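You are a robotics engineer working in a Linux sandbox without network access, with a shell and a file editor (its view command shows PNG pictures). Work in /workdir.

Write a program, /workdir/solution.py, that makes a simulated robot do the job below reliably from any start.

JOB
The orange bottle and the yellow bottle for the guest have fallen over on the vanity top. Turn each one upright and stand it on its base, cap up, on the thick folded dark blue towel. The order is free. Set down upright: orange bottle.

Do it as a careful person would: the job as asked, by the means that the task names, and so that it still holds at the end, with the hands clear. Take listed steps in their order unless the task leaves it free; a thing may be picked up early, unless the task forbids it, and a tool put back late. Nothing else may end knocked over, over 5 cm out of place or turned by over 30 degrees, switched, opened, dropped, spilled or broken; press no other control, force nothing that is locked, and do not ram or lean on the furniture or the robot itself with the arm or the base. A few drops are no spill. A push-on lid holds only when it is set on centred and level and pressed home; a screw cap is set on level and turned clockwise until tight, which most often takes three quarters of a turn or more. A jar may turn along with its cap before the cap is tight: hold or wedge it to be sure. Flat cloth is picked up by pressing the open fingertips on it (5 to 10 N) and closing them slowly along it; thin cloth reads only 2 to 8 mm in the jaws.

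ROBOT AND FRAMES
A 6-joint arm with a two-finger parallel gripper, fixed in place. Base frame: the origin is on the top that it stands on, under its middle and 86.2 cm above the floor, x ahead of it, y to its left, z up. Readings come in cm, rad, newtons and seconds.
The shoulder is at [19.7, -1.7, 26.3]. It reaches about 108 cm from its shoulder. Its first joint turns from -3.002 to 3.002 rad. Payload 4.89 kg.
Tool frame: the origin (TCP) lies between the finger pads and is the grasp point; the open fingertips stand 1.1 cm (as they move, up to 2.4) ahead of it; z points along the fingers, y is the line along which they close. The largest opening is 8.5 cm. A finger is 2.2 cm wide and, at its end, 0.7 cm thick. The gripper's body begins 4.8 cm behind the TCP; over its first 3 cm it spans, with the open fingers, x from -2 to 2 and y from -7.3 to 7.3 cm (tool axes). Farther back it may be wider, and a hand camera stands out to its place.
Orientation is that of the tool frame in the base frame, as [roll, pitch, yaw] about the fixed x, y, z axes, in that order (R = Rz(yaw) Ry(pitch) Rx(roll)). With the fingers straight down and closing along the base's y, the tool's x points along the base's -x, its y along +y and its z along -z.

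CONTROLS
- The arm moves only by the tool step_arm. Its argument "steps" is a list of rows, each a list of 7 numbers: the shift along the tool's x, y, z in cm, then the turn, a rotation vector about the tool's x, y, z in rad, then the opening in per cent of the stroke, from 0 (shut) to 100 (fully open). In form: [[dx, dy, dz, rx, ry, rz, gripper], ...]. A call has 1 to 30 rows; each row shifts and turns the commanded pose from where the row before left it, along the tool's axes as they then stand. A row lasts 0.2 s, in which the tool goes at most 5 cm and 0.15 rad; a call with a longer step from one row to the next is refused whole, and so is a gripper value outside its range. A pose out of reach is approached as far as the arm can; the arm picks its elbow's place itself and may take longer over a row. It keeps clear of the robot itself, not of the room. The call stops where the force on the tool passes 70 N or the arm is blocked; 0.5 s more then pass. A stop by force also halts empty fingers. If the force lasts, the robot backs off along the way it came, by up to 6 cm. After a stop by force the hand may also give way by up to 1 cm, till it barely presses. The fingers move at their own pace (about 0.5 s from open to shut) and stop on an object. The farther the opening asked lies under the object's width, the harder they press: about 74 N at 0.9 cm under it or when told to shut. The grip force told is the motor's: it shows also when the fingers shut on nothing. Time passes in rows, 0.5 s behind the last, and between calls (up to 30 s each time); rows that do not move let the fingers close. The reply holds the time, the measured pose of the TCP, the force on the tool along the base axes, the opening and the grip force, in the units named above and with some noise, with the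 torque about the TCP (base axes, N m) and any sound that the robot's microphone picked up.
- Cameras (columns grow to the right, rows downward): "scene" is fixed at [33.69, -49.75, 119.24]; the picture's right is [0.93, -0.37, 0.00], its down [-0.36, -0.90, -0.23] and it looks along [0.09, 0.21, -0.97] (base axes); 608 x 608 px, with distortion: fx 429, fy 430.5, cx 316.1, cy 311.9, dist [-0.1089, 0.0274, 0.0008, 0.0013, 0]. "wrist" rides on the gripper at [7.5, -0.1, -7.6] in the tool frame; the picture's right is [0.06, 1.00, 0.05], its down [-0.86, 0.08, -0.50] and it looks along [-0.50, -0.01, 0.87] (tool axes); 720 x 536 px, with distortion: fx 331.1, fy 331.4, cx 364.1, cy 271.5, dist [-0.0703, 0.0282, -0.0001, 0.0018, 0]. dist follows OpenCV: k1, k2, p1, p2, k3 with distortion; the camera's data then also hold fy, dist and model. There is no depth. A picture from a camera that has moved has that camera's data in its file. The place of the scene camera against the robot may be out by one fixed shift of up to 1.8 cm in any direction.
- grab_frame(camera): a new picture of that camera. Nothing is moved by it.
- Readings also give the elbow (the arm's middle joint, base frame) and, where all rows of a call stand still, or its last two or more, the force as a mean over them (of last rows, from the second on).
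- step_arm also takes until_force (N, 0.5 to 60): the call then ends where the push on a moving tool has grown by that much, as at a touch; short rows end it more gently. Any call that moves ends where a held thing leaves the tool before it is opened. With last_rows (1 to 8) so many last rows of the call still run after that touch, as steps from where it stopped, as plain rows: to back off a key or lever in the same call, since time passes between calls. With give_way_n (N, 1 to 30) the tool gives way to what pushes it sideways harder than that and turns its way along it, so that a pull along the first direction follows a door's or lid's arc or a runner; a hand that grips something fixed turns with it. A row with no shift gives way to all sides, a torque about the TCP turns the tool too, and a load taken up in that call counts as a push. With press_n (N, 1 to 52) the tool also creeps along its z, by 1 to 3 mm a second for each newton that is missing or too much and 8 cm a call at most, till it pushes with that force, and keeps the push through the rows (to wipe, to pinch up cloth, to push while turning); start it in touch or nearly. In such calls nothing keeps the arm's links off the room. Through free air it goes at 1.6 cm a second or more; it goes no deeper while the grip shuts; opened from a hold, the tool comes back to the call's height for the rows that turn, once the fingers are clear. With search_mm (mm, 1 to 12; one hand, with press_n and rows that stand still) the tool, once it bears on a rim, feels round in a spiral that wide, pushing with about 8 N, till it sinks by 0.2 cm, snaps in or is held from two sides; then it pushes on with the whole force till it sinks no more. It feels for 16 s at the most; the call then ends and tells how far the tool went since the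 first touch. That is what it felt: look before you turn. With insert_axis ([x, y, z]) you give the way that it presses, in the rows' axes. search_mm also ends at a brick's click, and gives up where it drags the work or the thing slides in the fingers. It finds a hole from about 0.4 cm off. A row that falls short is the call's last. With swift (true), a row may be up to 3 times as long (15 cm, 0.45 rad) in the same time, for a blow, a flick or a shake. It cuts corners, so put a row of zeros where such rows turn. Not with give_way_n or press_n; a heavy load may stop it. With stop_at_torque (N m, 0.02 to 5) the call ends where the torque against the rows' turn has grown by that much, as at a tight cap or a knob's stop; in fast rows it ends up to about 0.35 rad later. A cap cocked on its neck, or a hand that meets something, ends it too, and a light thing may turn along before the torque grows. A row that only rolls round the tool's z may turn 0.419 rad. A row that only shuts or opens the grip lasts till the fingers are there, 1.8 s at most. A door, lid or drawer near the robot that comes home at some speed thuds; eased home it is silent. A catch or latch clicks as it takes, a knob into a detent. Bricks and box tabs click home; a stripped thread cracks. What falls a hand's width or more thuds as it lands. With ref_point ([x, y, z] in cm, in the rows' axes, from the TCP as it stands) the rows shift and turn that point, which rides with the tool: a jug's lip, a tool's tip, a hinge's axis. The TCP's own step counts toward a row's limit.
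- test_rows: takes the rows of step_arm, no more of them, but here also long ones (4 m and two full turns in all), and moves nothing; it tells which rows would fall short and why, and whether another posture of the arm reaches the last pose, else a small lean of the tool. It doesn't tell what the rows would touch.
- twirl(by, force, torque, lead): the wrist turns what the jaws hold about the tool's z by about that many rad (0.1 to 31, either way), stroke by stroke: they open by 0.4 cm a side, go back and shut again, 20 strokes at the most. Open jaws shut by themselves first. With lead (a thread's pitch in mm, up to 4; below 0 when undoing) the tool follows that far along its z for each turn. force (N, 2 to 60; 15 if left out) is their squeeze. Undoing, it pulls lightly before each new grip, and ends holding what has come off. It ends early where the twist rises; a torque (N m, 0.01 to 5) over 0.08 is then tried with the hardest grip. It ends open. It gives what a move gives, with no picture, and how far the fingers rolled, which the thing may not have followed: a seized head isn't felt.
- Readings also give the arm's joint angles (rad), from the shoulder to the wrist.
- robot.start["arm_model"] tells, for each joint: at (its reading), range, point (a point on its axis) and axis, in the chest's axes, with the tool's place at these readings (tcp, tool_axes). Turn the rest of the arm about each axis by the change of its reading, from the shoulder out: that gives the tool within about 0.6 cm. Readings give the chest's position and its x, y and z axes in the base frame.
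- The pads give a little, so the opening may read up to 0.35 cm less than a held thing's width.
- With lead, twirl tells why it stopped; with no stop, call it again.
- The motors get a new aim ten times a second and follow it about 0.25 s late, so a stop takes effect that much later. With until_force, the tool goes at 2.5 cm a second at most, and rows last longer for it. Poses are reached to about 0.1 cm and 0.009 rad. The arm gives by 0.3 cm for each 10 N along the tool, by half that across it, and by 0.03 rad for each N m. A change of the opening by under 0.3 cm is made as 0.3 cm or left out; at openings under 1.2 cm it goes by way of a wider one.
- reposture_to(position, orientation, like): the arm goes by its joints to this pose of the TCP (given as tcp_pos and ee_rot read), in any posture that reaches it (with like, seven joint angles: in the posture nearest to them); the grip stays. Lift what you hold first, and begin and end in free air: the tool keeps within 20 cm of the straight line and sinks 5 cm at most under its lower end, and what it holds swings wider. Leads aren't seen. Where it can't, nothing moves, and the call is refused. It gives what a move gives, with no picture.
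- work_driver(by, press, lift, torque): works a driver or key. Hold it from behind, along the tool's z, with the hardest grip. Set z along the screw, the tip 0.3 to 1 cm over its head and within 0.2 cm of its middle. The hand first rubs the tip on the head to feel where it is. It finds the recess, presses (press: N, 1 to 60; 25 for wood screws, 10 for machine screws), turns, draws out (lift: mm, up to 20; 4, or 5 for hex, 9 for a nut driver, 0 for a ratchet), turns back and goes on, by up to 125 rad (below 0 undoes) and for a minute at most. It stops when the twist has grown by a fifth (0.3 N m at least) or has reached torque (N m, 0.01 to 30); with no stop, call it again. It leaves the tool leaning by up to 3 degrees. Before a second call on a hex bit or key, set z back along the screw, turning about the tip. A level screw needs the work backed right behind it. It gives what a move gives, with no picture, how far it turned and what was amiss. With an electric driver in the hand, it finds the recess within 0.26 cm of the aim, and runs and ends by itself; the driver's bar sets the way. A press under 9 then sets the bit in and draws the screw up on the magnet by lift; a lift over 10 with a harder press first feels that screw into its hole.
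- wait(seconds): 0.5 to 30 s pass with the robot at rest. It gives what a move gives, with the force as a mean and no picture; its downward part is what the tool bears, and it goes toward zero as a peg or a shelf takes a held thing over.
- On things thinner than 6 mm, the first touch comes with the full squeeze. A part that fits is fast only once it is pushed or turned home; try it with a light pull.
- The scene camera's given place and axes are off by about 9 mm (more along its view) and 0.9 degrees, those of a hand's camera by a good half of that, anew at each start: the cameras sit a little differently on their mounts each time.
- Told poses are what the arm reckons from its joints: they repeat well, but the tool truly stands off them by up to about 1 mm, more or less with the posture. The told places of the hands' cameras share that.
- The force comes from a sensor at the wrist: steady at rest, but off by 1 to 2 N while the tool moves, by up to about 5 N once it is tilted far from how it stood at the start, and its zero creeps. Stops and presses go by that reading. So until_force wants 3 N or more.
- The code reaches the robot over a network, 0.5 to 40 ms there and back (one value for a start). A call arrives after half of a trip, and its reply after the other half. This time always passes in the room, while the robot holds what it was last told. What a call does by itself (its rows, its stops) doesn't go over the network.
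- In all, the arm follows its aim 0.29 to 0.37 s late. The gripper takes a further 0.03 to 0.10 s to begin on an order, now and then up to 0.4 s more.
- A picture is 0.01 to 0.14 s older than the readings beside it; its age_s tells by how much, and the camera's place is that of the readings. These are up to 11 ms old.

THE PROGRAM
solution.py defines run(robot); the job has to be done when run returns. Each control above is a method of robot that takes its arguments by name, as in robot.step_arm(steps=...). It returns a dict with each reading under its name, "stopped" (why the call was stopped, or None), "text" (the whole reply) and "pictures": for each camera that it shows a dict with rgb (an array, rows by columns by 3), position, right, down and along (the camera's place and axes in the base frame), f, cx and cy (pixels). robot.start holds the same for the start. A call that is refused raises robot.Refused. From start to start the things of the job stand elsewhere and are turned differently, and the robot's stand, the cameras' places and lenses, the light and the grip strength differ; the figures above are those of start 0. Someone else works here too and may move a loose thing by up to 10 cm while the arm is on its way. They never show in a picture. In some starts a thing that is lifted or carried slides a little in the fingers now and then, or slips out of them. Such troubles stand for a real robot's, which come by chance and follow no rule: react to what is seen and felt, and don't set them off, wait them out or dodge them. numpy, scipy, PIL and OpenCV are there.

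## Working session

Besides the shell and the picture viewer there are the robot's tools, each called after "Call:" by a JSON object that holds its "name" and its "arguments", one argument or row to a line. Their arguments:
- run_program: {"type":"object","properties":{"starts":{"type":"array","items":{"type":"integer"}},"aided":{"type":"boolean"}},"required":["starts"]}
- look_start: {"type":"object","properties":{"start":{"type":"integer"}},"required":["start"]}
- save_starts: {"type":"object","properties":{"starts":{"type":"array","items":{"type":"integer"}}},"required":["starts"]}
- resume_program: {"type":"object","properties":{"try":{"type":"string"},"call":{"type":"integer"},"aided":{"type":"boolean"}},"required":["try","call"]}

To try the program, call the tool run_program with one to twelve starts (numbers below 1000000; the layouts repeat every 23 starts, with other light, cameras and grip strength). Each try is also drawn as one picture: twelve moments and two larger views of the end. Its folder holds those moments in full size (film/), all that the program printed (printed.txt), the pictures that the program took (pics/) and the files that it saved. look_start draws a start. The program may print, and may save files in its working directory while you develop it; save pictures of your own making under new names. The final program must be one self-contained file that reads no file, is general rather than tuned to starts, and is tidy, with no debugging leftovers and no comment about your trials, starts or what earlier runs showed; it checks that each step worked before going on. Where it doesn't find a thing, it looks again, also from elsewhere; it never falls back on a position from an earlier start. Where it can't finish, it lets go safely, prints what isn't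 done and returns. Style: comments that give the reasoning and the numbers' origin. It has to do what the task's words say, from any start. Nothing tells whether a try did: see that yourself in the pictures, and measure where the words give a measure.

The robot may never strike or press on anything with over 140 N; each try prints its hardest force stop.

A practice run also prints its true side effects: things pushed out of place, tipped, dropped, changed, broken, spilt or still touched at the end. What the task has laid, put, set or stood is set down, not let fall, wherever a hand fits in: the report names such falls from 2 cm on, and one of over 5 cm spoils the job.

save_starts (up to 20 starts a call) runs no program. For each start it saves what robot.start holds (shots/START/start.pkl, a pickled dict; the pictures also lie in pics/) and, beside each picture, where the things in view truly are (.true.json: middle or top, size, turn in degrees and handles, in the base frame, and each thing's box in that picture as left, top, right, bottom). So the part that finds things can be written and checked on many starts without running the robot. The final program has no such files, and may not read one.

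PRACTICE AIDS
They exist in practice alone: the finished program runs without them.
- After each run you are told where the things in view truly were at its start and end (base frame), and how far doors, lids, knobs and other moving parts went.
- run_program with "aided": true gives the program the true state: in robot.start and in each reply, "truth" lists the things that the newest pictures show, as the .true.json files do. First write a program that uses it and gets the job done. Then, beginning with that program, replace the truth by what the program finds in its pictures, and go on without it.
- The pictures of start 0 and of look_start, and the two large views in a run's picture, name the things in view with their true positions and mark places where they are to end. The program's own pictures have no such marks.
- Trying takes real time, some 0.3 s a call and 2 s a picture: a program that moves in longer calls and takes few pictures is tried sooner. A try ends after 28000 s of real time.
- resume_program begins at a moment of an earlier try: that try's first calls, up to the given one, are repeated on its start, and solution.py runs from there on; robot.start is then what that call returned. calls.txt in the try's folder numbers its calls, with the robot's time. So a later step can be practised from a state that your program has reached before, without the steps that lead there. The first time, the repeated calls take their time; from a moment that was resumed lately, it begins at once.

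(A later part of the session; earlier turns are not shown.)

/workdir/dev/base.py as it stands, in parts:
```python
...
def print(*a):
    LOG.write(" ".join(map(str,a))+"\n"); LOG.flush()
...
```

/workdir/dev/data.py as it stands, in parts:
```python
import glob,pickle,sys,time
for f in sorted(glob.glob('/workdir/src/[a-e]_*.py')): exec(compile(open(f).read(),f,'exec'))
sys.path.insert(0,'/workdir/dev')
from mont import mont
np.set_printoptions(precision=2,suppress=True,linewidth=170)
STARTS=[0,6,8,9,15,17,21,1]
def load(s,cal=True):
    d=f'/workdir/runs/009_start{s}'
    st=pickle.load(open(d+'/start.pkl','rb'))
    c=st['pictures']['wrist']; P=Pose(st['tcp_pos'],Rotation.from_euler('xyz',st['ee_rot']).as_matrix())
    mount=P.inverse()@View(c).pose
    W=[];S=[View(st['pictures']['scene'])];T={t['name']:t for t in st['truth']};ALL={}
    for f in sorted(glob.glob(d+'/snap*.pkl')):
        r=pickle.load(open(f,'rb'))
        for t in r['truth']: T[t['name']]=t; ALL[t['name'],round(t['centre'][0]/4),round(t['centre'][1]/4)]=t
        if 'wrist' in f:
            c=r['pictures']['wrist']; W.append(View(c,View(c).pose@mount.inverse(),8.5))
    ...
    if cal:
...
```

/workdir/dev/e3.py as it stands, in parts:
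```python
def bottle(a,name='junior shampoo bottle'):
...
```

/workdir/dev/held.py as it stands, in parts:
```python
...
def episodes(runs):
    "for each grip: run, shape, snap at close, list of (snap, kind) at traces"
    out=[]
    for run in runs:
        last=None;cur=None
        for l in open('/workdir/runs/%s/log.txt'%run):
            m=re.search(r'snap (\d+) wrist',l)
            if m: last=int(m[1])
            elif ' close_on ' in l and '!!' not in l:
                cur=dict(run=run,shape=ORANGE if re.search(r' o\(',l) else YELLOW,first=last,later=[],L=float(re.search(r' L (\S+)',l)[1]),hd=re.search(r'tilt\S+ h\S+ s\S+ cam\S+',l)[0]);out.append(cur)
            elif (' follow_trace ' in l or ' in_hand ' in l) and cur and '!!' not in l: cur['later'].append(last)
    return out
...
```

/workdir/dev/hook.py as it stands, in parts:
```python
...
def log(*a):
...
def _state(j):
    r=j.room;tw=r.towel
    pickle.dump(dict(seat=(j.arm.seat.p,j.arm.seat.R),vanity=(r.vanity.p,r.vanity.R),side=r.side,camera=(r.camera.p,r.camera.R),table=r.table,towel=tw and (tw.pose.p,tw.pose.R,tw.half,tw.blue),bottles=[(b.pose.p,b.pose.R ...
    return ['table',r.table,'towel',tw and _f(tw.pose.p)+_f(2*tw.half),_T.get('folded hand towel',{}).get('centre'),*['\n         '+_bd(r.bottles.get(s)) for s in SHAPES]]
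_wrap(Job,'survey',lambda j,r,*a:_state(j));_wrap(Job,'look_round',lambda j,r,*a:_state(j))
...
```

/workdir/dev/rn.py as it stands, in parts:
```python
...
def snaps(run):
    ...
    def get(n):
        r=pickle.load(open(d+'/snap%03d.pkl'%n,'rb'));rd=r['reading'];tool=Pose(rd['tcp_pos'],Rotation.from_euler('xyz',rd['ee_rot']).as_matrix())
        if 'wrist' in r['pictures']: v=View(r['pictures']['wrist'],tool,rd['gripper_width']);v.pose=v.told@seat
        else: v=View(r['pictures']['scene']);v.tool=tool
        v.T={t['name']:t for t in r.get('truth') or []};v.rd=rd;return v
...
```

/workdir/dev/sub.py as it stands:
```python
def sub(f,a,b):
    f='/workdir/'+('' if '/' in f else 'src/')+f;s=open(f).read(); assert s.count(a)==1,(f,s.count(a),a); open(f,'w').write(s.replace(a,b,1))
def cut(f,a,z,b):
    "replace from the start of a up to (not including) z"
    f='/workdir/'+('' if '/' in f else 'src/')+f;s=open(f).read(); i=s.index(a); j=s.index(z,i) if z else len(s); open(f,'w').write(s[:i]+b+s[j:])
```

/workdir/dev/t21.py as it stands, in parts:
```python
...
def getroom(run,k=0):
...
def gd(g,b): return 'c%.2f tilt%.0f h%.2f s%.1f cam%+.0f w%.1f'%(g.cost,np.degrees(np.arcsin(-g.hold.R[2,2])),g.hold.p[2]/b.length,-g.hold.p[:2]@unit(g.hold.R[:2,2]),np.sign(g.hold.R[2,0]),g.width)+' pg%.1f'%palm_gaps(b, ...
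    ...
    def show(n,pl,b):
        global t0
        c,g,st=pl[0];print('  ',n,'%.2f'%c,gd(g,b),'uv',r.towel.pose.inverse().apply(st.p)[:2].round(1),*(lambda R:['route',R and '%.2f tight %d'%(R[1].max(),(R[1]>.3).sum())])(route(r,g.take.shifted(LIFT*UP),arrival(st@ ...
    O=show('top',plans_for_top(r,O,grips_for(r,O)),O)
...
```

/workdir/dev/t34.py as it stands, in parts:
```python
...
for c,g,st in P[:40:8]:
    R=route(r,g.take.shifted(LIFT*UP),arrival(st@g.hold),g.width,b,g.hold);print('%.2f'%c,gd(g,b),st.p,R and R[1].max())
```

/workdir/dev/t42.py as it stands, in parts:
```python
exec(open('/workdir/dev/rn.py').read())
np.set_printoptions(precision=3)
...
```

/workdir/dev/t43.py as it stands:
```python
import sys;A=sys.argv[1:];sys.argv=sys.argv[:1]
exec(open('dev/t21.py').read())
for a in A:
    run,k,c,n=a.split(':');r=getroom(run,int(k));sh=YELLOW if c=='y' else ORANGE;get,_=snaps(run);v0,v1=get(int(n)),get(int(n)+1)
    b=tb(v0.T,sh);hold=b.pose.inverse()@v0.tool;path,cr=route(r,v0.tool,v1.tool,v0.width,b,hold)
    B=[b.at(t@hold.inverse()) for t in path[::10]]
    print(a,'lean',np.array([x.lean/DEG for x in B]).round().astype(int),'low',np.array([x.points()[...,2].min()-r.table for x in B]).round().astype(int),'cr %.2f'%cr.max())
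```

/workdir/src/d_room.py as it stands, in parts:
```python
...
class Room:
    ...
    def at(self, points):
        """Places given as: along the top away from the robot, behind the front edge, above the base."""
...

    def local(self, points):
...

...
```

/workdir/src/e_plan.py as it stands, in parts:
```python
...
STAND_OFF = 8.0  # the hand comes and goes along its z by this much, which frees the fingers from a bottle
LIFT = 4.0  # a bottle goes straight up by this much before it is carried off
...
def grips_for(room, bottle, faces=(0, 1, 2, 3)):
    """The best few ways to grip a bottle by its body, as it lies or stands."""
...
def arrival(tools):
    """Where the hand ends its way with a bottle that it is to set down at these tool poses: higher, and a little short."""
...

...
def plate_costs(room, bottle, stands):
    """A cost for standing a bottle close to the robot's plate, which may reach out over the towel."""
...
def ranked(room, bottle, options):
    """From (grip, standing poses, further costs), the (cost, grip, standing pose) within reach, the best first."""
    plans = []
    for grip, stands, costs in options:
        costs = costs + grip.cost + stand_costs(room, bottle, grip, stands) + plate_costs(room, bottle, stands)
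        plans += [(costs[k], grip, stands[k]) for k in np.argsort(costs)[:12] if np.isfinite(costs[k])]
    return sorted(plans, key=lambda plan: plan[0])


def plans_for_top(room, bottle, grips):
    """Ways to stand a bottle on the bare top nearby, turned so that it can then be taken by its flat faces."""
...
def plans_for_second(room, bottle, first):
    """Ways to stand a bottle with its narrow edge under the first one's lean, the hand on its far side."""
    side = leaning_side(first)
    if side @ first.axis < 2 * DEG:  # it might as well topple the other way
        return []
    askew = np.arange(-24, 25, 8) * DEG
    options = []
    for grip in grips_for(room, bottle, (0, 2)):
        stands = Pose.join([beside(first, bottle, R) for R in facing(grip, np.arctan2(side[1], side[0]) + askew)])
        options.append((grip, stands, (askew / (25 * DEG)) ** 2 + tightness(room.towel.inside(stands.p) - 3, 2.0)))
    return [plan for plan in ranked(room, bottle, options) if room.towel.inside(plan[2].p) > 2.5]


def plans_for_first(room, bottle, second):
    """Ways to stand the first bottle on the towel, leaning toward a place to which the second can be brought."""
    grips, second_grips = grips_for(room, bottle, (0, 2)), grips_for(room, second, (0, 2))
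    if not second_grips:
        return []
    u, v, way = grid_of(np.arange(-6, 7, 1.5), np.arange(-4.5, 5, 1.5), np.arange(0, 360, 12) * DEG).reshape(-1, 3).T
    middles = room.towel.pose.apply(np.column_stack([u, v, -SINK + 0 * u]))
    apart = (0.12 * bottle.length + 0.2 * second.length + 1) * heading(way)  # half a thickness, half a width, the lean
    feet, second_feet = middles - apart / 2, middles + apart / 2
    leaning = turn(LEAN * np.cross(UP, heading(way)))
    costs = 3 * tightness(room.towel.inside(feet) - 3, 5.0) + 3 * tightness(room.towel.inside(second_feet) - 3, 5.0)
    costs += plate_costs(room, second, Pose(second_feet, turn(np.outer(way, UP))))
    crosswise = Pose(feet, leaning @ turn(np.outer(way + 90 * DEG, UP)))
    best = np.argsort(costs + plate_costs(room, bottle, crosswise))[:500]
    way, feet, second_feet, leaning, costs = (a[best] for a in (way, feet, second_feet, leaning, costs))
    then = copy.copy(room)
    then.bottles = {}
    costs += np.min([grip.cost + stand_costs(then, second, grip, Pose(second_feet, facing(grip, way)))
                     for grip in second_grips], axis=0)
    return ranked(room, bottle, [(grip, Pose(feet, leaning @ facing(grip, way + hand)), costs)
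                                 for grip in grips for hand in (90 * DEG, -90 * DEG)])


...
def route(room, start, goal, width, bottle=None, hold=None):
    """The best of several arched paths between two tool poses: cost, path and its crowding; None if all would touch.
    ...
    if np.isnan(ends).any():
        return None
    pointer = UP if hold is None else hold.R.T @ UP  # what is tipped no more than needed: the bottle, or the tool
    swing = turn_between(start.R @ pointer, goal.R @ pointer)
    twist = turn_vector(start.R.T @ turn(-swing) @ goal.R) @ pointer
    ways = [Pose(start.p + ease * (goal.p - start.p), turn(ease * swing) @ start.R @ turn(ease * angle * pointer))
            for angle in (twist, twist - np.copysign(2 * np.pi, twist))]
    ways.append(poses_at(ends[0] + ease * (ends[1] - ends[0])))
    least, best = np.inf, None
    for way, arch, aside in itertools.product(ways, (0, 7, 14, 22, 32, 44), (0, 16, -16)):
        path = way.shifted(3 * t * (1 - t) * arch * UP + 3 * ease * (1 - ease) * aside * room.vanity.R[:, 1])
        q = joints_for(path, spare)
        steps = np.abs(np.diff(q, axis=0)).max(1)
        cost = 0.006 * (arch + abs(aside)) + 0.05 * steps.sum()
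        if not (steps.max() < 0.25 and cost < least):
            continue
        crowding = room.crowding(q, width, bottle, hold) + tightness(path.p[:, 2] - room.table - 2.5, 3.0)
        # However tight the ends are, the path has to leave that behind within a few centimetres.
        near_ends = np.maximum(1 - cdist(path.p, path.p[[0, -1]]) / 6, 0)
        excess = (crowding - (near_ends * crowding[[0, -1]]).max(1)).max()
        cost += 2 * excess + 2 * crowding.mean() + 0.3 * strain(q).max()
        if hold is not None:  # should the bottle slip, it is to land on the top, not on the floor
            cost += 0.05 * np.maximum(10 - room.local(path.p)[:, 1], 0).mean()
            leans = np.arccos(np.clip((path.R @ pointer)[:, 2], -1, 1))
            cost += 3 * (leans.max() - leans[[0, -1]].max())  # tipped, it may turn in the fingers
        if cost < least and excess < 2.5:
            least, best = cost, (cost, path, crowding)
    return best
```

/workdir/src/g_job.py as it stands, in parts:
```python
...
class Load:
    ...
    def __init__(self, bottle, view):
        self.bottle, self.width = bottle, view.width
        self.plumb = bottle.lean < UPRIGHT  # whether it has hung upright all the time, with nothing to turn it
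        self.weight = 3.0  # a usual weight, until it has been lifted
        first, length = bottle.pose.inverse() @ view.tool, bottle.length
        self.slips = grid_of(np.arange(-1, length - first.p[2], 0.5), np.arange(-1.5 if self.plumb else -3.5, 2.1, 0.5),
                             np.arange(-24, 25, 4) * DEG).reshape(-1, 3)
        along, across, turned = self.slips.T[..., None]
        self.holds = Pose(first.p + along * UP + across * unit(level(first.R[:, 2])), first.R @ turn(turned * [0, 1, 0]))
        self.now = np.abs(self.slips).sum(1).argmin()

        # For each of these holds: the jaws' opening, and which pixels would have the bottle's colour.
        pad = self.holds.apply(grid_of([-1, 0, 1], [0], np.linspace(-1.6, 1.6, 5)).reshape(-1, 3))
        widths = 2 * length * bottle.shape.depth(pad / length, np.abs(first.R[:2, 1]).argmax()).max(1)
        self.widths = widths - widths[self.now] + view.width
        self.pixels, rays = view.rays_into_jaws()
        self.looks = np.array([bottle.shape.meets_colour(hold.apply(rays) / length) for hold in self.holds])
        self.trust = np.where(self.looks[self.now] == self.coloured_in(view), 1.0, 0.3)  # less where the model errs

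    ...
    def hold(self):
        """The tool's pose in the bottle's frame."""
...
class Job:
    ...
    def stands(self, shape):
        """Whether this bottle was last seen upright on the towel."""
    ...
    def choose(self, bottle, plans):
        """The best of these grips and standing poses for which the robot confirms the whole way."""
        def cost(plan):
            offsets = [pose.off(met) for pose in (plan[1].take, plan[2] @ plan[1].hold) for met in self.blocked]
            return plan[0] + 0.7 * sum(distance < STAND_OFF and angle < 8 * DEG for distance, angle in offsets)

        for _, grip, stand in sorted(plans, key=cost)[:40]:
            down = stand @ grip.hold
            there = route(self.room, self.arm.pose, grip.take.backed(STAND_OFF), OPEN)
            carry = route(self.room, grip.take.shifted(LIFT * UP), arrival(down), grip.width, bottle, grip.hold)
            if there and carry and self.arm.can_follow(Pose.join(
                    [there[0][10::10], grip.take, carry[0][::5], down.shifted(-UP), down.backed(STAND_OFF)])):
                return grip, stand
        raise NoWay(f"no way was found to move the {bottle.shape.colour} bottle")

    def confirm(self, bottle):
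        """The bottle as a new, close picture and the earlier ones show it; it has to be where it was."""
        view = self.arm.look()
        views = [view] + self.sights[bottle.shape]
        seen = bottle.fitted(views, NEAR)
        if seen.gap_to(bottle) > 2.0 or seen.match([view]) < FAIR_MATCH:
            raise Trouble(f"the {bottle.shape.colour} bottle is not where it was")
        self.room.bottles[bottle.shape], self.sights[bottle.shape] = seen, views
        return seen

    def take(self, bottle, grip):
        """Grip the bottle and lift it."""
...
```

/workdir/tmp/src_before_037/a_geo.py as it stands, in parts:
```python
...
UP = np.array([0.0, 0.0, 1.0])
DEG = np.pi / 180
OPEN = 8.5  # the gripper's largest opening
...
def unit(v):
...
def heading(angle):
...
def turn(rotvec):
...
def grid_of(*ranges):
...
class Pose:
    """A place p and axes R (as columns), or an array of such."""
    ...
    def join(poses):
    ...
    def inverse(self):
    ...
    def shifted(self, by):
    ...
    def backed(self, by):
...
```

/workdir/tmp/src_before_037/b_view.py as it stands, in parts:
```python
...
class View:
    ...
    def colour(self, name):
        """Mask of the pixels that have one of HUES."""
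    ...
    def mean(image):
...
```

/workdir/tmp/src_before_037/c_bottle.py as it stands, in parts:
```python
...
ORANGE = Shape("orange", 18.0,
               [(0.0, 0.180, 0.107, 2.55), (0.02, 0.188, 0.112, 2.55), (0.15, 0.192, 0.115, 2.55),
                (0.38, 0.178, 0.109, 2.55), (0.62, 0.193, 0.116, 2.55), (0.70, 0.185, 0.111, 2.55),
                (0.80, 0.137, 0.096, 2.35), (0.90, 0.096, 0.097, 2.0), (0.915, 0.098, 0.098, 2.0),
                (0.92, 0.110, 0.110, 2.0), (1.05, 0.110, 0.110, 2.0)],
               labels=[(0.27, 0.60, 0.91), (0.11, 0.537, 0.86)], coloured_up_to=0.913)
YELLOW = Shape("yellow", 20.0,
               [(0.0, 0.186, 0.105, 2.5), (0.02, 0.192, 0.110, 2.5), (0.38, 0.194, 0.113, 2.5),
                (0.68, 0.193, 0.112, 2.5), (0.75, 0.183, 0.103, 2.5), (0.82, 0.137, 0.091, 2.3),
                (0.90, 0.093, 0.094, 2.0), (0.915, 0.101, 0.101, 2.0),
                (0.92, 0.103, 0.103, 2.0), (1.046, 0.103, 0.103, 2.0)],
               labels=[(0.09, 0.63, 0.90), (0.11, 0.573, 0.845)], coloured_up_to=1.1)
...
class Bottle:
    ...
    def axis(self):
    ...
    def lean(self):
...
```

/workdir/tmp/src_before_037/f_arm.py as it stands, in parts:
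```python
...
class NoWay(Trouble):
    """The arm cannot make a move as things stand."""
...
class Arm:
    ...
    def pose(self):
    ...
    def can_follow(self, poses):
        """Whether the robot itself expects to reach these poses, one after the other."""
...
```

```bash
cd /workdir && echo "034_start0 034_start1 032_start2 030_start3 032_start4 032_start5 036_start6 036_start7 034_start8 034_start9 033_start10 034_start11 033_start12 035_start13 033_start14 033_start15 036_start16 035_start17 035_start18 036_start19 035_start20" > tmp/allruns && cat > dev/t44.py <<'EOF'
import sys;A=sys.argv[1:];sys.argv=sys.argv[:1]
exec(open('dev/t21.py').read())
for run in A:
    r=getroom(run);O,Y=r.bottles[ORANGE],r.bottles[YELLOW]
    c,g,st=plans_for_top(r,O,grips_for(r,O))[0];O=r.bottles[ORANGE]=O.at(st)
    P=plans_for_first(r,Y,O);t0=time.time();seen=set();out=[]
    for c,g,st in P:
        key=id(g),round(np.arctan2(st.R[1,0],st.R[0,0])/(36*DEG))
        if key in seen or len(seen)>=14: continue
        seen.add(key)
        R=route(r,g.take.shifted(LIFT*UP),arrival(st@g.hold),g.width,Y,g.hold)
        if R:
            tip=max(Y.at(t@g.hold.inverse()).lean for t in R[1])/DEG
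            out.append((c+R[0],'%.2f+%.2f tip%.0f %s'%(c,R[0],tip,gd(g,Y)[:-10])))
    print(run,'%.1fs'%(time.time()-t0),out[0][1],'|',min(out)[1] if min(out)!=out[0] else '')
EOF
python dev/t44.py $(cat tmp/allruns)
```

```text
034_start0 1.7s 2.93+0.27 tip5 c1.07 tilt30 h0.67 s-0.4 cam-1  | 
034_start1 1.6s 1.25+0.37 tip5 c0.96 tilt25 h0.72 s-0.8 cam-1  | 
032_start2 1.8s 1.54+1.67 tip5 c1.47 tilt30 h0.67 s0.0 cam+1  | 1.77+0.44 tip5 c1.13 tilt30 h0.67 s0.0 cam-1 
030_start3 1.8s 1.07+0.45 tip5 c0.82 tilt20 h0.67 s0.0 cam-1  | 
032_start4 1.4s 1.40+0.21 tip5 c0.90 tilt25 h0.67 s-0.8 cam-1  | 
032_start5 1.2s 1.31+0.23 tip5 c0.96 tilt25 h0.72 s-0.8 cam-1  | 
036_start6 1.1s 0.96+0.25 tip5 c0.76 tilt20 h0.67 s-0.4 cam-1  | 
036_start7 1.6s 3.88+3.10 tip53 c1.50 tilt25 h0.67 s-0.8 cam+1  | 4.22+0.22 tip5 c1.05 tilt30 h0.67 s-0.8 cam-1 
034_start8 1.0s 1.07+0.26 tip5 c0.82 tilt20 h0.67 s0.0 cam-1  | 
034_start9 1.3s 1.06+0.28 tip5 c0.96 tilt25 h0.67 s0.0 cam-1  | 
033_start10 1.5s 0.92+0.39 tip5 c0.84 tilt20 h0.72 s-0.4 cam-1  | 
034_start11 1.5s 1.18+0.30 tip5 c0.82 tilt20 h0.67 s0.0 cam-1  | 1.27+0.21 tip5 c1.14 tilt30 h0.72 s-0.4 cam-1 
033_start12 1.7s 1.00+0.45 tip5 c0.80 tilt20 h0.67 s-0.4 cam-1  | 1.19+0.22 tip5 c1.07 tilt30 h0.67 s-0.4 cam-1 
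035_start13 1.0s 1.01+0.23 tip5 c0.84 tilt20 h0.72 s-0.4 cam-1  | 
033_start14 1.7s 1.42+3.02 tip53 c1.29 tilt25 h0.67 s-0.4 cam+1  | 1.74+0.31 tip5 c1.61 tilt40 h0.67 s0.0 cam+1 
033_start15 1.5s 1.39+0.30 tip5 c1.01 tilt30 h0.67 s-0.4 cam+1  | 
036_start16 1.6s 1.34+0.31 tip5 c1.13 tilt30 h0.67 s0.0 cam-1  | 
035_start17 1.1s 1.28+0.23 tip5 c0.89 tilt25 h0.67 s-0.8 cam-1  | 
035_start18 1.0s 1.25+0.17 tip5 c1.03 tilt25 h0.72 s-0.8 cam-1  | 1.26+0.15 tip5 c1.07 tilt30 h0.67 s-0.4 cam-1 
036_start19 1.2s 1.42+0.46 tip5 c0.76 tilt20 h0.67 s-0.4 cam-1  | 1.43+0.17 tip5 c1.07 tilt30 h0.67 s-0.4 cam-1 
035_start20 1.6s 1.62+0.45 tip5 c0.96 tilt25 h0.72 s-0.8 cam-1  | 1.63+0.41 tip5 c1.07 tilt30 h0.67 s-0.4 cam-1 
```

```bash
cd /workdir && cat > dev/t45.py <<'EOF'
import sys,re,glob
# true leans (wide,thin): in hand at seat -> after look_round, for each stand_first / stand_second
for d in sys.argv[1:]:
  for f in sorted(glob.glob('runs/%s*/log.txt'%d)):
    L=open(f).read().split('\n');out=[];hand=''
    for i,l in enumerate(L):
        if 'in_hand' in l:
            m=re.search(r'true(\S+)',l);s=re.search(r'slip(\S+)',l);hand=(m[1] if m else '?')+('~'+s[1].replace('.0','') if s and s[1]!='(0.0,0.0,0.0)' else '')
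        if ' choose ' in l and 'uv' in l: uv=re.sub(r'\s+',' ',l[l.index('uv')+3:].split(']')[0].strip('[ '))
        if re.search(r'stand_(first|second).*DONE',l):
            t=[re.search(r'true(\S+)( \d+)?',x) for x in L[i-2:i]];t=[(m[1] if m[1]!='tilt' else m[2]) if m else '?' for m in t]
            out.append(('1st[%s] %s>%s'%(uv,hand,t[0])) if 'first' in l else '2nd %s>Y%s O%s'%(hand,*t))
    print(f.split('/')[1][1:].replace('_start','/'),' | '.join(out))
EOF
python dev/t45.py 033 034 036
```

```text
33/0 
33/10 1st[3.76 -0.28] (-0.4,-5.0)>(2.9,-5.2) | 2nd (0.3,0.7)>Y(3.4,-2.8) O(-1.9,1.6)
33/11 1st[3.71 -0.62] (-0.5,-4.7)>(3.8,-5.7) | 2nd (-0.1,0.5)>Y 100 O 89 | 1st[3.78 0.17] (0.0,-4.4)>(4.2,-6.1) | 2nd (-0.6,0.0)>Y(10.7,-3.4) O(2.2,1.0)
33/12 2nd (0.0,0.0)>Y(-1.9,-2.0) O(-3.2,1.5)
33/13 1st[-3.41 0.88] (-2.8,-4.9)>(-2.8,-4.9)
33/14 1st[-3.35 1.05] (-0.7,-4.7)>(1.2,-5.8) | 2nd (-0.6,-0.1)>Y(1.4,-3.1) O(2.9,0.9)
33/15 1st[-3.38 0.85] (-0.3,5.1)>(0.4,5.1) | 2nd (-0.1,-0.8)>Y(-5.4,3.4) O(2.3,-3.5)
33/7 
34/0 1st[-1.53 -2.99] (-0.5,4.5)>(-0.2,4.6) | 2nd (-5.1,-0.2)>Y(-0.1,1.7) O(-3.7,-1.4)
34/1 1st[3.48 0.64] (-1.0,5.2)>(-0.4,6.8) | 2nd (0.0,0.0)>Y(0.2,4.2) O(-2.5,-0.1)
34/11 1st[3.75 -0.63] (0.1,-5.1)>(4.3,-6.2) | 2nd (0.5,0.1)>Y(7.3,-3.6) O(2.1,0.4)
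34/13 1st[-3.52 0.28] (0.0,-15.7)>(-0.4,-15.7) | 2nd (0.0,0.0)>Y? O(-4.0,1.8)
34/6 1st[3.51 -0.17] (-2.2,-5.4)>(-0.8,-6.2)
34/7 1st[0.54 2.54] (-1.1,-4.7)>(-0.6,-5.9) | 2nd (-2.9,-5.6)>Y(-1.8,-0.6) O(2.3,-6.7)
34/8 1st[-3.29 1.3] (0.0,-4.8)>(-3.2,-6.2) | 2nd (0.6,0.5)>Y(-8.2,-2.0) O(3.6,1.6)
34/9 1st[3.56 -0.58] (-3.5,-5.0)>(-4.3,-5.9) | 2nd (-0.2,0.5)>Y(-4.7,-3.8) O(-3.3,0.5)
36/16 1st[3.75 0.5] (-9.6,5.7)~(4,1,-12)>(-9.1,6.6) | 2nd (-0.7,-0.3)~(4.5,0,0)>Y? O?
36/19 
36/6 1st[3.5 -0.17] (2.3,-5.6)~(5.5,0,0)>(4.0,-10.0) | 2nd (-1.8,-0.2)~(0,1,0)>Y(5.3,-3.8) O(2.8,1.5)
36/7 1st[0.43 2.63] (-1.8,-4.7)~(0,0.5,0)>(-0.0,-5.3) | 2nd (-0.6,1.3)>Y(-1.8,-1.2) O(-3.6,2.0)
```

```bash
cd /workdir && cat > dev/t46.py <<'EOF'
import sys,re;A=sys.argv[1:];sys.argv=sys.argv[:1]
exec(open('dev/rn.py').read())
# true foot place (towel frame) and lean (towel frame) after each stand
def T(d,n):
    o={}
    for k in range(n-3,n+1):
        r=pickle.load(open(d+'/snap%03d.pkl'%k,'rb'));o.update({t['name']:t for t in r.get('truth') or []})
    return o
first=True
for a in A:
  for f in sorted(glob.glob('runs/%s*/log.txt'%a)):
    d=os.path.dirname(f);n=0
    for l in open(f):
        m=re.search(r'snap (\d+)',l)
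        if m:n=int(m[1])
        m=re.search(r'stand_(first|second).*DONE',l)
        if m:
            t=T(d,n);tw=t.get('folded hand towel')
            if not tw: continue
            if first: print(tw);first=False
            print(d[6:].replace('_start','/'),m[1],tw['size'],tw.get('yaw'),tw.get('turn'))
EOF
python dev/t46.py 034 | head -8
```

```text
Traceback (most recent call last):
  File "/workdir/dev/t46.py", line 12, in <module>
    d=os.path.dirname(f);n=0
      ^^
NameError: name 'os' is not defined. Did you forget to import 'os'?
```

```bash
cd /workdir && sed -i '1s/import sys,re/import sys,re,os/' dev/t46.py && python dev/t46.py 034 | head -4
```

```text
{'name': 'folded hand towel', 'centre': [17.4, -22.3, 2.2], 'corners': [[3.1, -23.7, 4.1], [23.5, -35.3, 2.3], [31.8, -21.1, 0.3], [11.4, -9.3, 2.2]], 'top_z': 5.1}Traceback (most recent call last):
  File "/workdir/dev/t46.py", line 21, in <module>
    print(d[6:].replace('_start','/'),m[1],tw['size'],tw.get('yaw'),tw.get('turn'))
                                           ~~^^^^^^^^
KeyError: 'size'
```

```bash
cd /workdir && python - <<'EOF'
s=open('dev/t46.py').read()
i=s.index("            if first: print")
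s=s[:i]+'''            c=np.array(tw['corners'])[:,:2];e1=(c[1]-c[0]+c[2]-c[3])/2;e2=(c[3]-c[0]+c[2]-c[1])/2
            sw=np.linalg.norm(e1)<np.linalg.norm(e2)
            if sw: e1,e2=e2,e1
            M=np.array([unit(e1),unit(e2)]);o=[]
            for sh in (YELLOW,ORANGE):
                b=tb(t,sh)
                if b is None or b.lean>.4: continue
                uv=M@(b.pose.p[:2]-c.mean(0))
                if abs(uv[0])>12 or abs(uv[1])>9: continue
                x=M@b.pose.R[:2,0]
                o.append('%s L%.0f uv(%.1f,%.1f) z%.1f wideaxis%.0f lean(%.1f,%.1f)'%(sh.colour[0],b.length,*uv,b.pose.p[2]-tw['top_z'],np.degrees(np.arctan2(x[1],x[0]))%180,*(M@b.axis[:2]/DEG)))
            print(d[6:].replace('_start','/'),m[1][:3],'%.0fx%.0f'%(np.linalg.norm(e1),np.linalg.norm(e2)),'sw'*int(sw),*o)
'''
open('dev/t46.py','w').write(s)
EOF
python dev/t46.py 030 032 033 034 036 | sort -t/ -k2,2n -s
```

```text
34/0 fir 24x17  y L19 uv(2.5,3.0) z-2.2 wideaxis29 lean(2.3,-4.0)
34/0 sec 24x17  y L19 uv(2.5,3.1) z-2.2 wideaxis29 lean(0.9,-1.5) o L17 uv(5.7,-2.9) z-2.1 wideaxis116 lean(-3.0,2.6)
34/1 fir 23x16 sw y L20 uv(3.6,-0.8) z-2.5 wideaxis80 lean(-6.7,1.4)
34/1 sec 23x16 sw y L20 uv(3.5,-0.9) z-2.5 wideaxis80 lean(-4.2,0.5) o L18 uv(-3.6,0.2) z-2.3 wideaxis171 lean(2.5,-0.5)
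32/2 fir 25x18  y L22 uv(3.5,0.7) z-2.7 wideaxis108 lean(-3.9,-1.4)
32/2 sec 25x18  y L22 uv(3.6,0.6) z-2.6 wideaxis108 lean(-6.0,-1.0) o L19 uv(-3.2,-1.5) z-2.5 wideaxis18 lean(-1.6,-0.7)
30/3 fir 24x17 sw o L20 uv(-3.8,-1.2) z-2.6 wideaxis109 lean(2.7,2.1)
30/3 sec 24x17 sw y L22 uv(3.1,1.3) z-2.7 wideaxis18 lean(-0.3,0.4) o L20 uv(-3.7,-1.2) z-2.6 wideaxis109 lean(3.8,-1.3)
32/4 fir 22x16  y L17 uv(-2.7,0.1) z-2.1 wideaxis89 lean(5.0,-0.8)
32/4 sec 23x16  y L17 uv(-2.8,0.2) z-2.1 wideaxis89 lean(7.5,0.4) o L16 uv(3.2,-0.2) z-2.0 wideaxis179 lean(2.1,0.6)
32/5 fir 22x15 sw y L18 uv(2.8,0.5) z-2.2 wideaxis98 lean(-4.9,-0.9)
32/5 sec 22x15 sw y L18 uv(3.0,0.6) z-2.3 wideaxis97 lean(-5.9,1.6) o L16 uv(-3.1,-0.4) z-2.2 wideaxis6 lean(0.0,0.0)
34/6 fir 24x17 sw y L20 uv(3.6,0.9) z-2.7 wideaxis92 lean(-6.2,-1.2)
36/6 fir 24x17 sw y L20 uv(4.6,-0.3) z-2.5 wideaxis86 lean(-9.7,4.6)
36/6 sec 24x17 sw y L20 uv(4.7,-0.3) z-2.7 wideaxis87 lean(-3.6,5.4) o L18 uv(-2.4,1.1) z-2.6 wideaxis177 lean(2.8,-1.6)
34/7 fir 23x16 sw y L18 uv(-2.0,-2.5) z-2.5 wideaxis35 lean(-3.8,4.5)
34/7 sec 23x16 sw y L18 uv(-1.9,-2.5) z-2.5 wideaxis35 lean(-1.8,-0.5) o L17 uv(-6.5,2.1) z-2.3 wideaxis125 lean(6.8,2.1)
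36/7 fir 23x16 sw y L18 uv(-2.3,-2.5) z-2.5 wideaxis35 lean(-3.0,4.3)
36/7 sec 23x16 sw y L18 uv(-2.1,-2.6) z-2.5 wideaxis36 lean(-2.1,-0.1) o L17 uv(-6.1,2.7) z-2.3 wideaxis134 lean(4.0,-1.2)
34/8 fir 23x16  y L20 uv(-2.0,1.3) z-2.5 wideaxis73 lean(5.0,-4.9)
34/8 sec 24x16  y L20 uv(-2.0,1.3) z-2.5 wideaxis74 lean(-0.4,-8.4) o L18 uv(4.5,-1.3) z-2.5 wideaxis163 lean(-4.0,-0.4)
34/9 fir 25x17 sw y L21 uv(3.6,1.8) z-2.6 wideaxis98 lean(-5.1,-5.2)
34/9 sec 25x17 sw y L21 uv(3.6,1.9) z-2.6 wideaxis98 lean(-3.0,-5.2) o L19 uv(-3.6,-0.3) z-2.6 wideaxis8 lean(3.2,1.0)
32/10 fir 25x17 sw y L22 uv(3.4,-0.9) z-2.6 wideaxis83 lean(-5.3,1.3)
32/10 sec 25x17 sw y L22 uv(3.3,-1.1) z-2.4 wideaxis83 lean(-12.1,-0.0) o L20 uv(-4.4,0.2) z-2.2 wideaxis172 lean(-6.1,-0.8)
32/10 sec 25x17 sw y L22 uv(-7.6,-5.9) z-2.5 wideaxis56 lean(0.0,0.0)
33/10 fir 25x17 sw y L22 uv(3.3,0.1) z-2.5 wideaxis94 lean(-5.5,2.4)
33/10 sec 25x17 sw y L22 uv(3.3,0.1) z-2.5 wideaxis94 lean(-3.1,3.1) o L20 uv(-4.1,-0.2) z-2.3 wideaxis4 lean(1.7,1.7)
32/11 fir 25x17  y L22 uv(-3.8,0.8) z-3.1 wideaxis81 lean(6.8,3.7)
32/11 sec 25x17  y L22 uv(-3.9,0.9) z-2.8 wideaxis84 lean(12.1,6.4) o L20 uv(4.0,0.1) z-2.8 wideaxis171 lean(5.0,-0.4)
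32/11 sec 25x17  y L22 uv(6.4,6.8) z-3.1 wideaxis59 lean(1.3,3.1)
33/11 fir 25x17  y L22 uv(-3.6,0.9) z-3.1 wideaxis81 lean(6.3,2.7)
33/11 sec 25x18 
33/11 fir 25x17  y L22 uv(-4.1,-0.4) z-2.7 wideaxis95 lean(5.7,4.7)
33/11 sec 25x17  y L22 uv(-3.9,-0.3) z-2.6 wideaxis96 lean(2.5,11.0) o L20 uv(3.5,1.2) z-2.5 wideaxis3 lean(-2.2,-1.2)
34/11 fir 25x17  y L22 uv(-3.8,1.1) z-3.1 wideaxis81 lean(6.8,3.2)
34/11 sec 25x17  y L22 uv(-3.9,1.0) z-3.0 wideaxis81 lean(4.7,6.6) o L20 uv(3.8,0.5) z-2.8 wideaxis171 lean(-2.2,-0.1)
32/12 fir 24x17 sw y L20 uv(3.2,0.9) z-2.2 wideaxis100 lean(-6.4,0.3)
32/12 sec 25x17 sw o L18 uv(-4.2,-0.2) z2.3 wideaxis7 lean(-4.1,2.6)
33/12 sec 25x17 sw y L20 uv(3.1,-1.3) z-2.1 wideaxis63 lean(-2.7,-0.8) o L18 uv(-3.0,1.7) z-2.1 wideaxis152 lean(3.5,-0.2)
33/13 fir 25x17  y L20 uv(-3.1,1.4) z-2.7 wideaxis74 lean(3.9,-4.1)
34/13 fir 25x17  y L20 uv(-5.6,0.6) z-2.2 wideaxis86 lean(15.6,-1.5)
34/13 sec 25x17  y L20 uv(-5.7,0.7) z-2.2 wideaxis87 lean(12.5,5.5) o L18 uv(3.2,-0.2) z-2.3 wideaxis177 lean(-3.9,2.0)
30/14 fir 25x17  o L18 uv(-4.0,1.1) z-2.8 wideaxis84 lean(5.3,1.3)
32/14 fir 25x17  y L20 uv(3.4,-0.3) z-2.7 wideaxis96 lean(-5.4,0.4)
32/14 sec 25x17  y L20 uv(3.5,-0.3) z-2.5 wideaxis98 lean(-9.5,-6.0) o L18 uv(-3.7,-0.9) z-2.5 wideaxis6 lean(-3.6,0.5)
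33/14 fir 25x17  y L20 uv(-3.4,1.1) z-2.6 wideaxis84 lean(5.9,0.6)
33/14 sec 25x17  y L20 uv(-3.6,1.0) z-2.6 wideaxis84 lean(3.2,1.1) o L18 uv(3.4,0.8) z-2.6 wideaxis174 lean(-2.9,-0.6)
33/15 fir 25x18 sw y L20 uv(2.9,0.8) z-2.9 wideaxis96 lean(-5.0,-1.0)
33/15 sec 25x18 sw y L20 uv(3.2,0.8) z-2.9 wideaxis96 lean(-3.9,5.0) o L18 uv(-3.7,-0.7) z-3.0 wideaxis14 lean(1.5,3.9)
36/16 fir 25x17 sw y L22 uv(4.0,-3.8) z-2.4 wideaxis80 lean(-5.1,10.0)
36/16 sec 25x17 sw
```

```bash
cd /workdir && cat > tmp/p.py <<'EOF'
exec(open('/workdir/dev/sub.py').read())
sub('e_plan.py','''        plans += [(costs[k], grip, stands[k]) for k in np.argsort(costs)[:12] if np.isfinite(costs[k])]
''','''        order = np.argsort(costs)[:np.isfinite(costs).sum()]
        sectors = np.arctan2(stands.R[order, 1, 0], stands.R[order, 0, 0]) // (20 * DEG)  # the best for each heading
        plans += [(costs[k], grip, stands[k]) for k in order[np.unique(sectors, return_index=True)[1]]]
''')
sub('e_plan.py','''    if side @ first.axis < 2 * DEG:  # it might as well topple the other way
        return []
''','''    if side @ first.axis < 2 * DEG or abs(np.cross(UP, side) @ first.axis) > 6 * DEG:
        return []  # it might as well topple the other way, or sideways
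''')
sub('e_plan.py','''    costs += plate_costs(room, second, Pose(second_feet, turn(np.outer(way, UP))))
''','''    costs += plate_costs(room, second, Pose(second_feet, turn(np.outer(way, UP))))
    costs += 0.03 * np.maximum(5 - room.local(middles + 25 * heading(way))[:, 1], 0)  # not to topple off the top
''')
cut('g_job.py','''        for _, grip, stand in sorted(plans, key=cost)[:40]:''','''    def confirm''','''        least, best = np.inf, None
        for plan in sorted(plans, key=cost)[:80]:
            if cost(plan) > least:
                break
            _, grip, stand = plan
            down = stand @ grip.hold
            there = route(self.room, self.arm.pose, grip.take.backed(STAND_OFF), OPEN)
            carry = route(self.room, grip.take.shifted(LIFT * UP), arrival(down), grip.width, bottle, grip.hold)
            if there and carry and cost(plan) + carry[0] < least and self.arm.can_follow(Pose.join(
                    [there[1][10::10], grip.take, carry[1][::5], down.shifted(-UP), down.backed(STAND_OFF)])):
                least, best = cost(plan) + carry[0], (grip, stand)
        if best is None:
            raise NoWay(f"no way was found to move the {bottle.shape.colour} bottle")
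        return best

''')
sub('g_job.py','''        self.slips = grid_of(np.arange(-1, length - first.p[2], 0.5), np.arange(-1.5 if self.plumb else -3.5, 2.1, 0.5),
                             np.arange(-24, 25, 4) * DEG).reshape(-1, 3)
''','''        sag, swing = (1.5, 24) if self.plumb else (3.5, 36)  # its weight draws a lying bottle out, and turns it
        self.slips = grid_of(np.arange(-1, length - first.p[2], 0.5), np.arange(-sag, 2.1, 0.5),
                             np.arange(-swing, swing + 1, 4) * DEG).reshape(-1, 3)
''')
EOF
python tmp/p.py && ./build.sh dev && sed -i 's/R\[1\]\.max(),(R\[1\]>/R[2].max(),(R[2]>/' dev/t21.py && sed -i 's/R and R\[1\].max()/R and R[2].max()/' dev/t34.py && sed -i 's/path,cr=route/_,path,cr=route/' dev/t43.py
```

```text
(no output)
```

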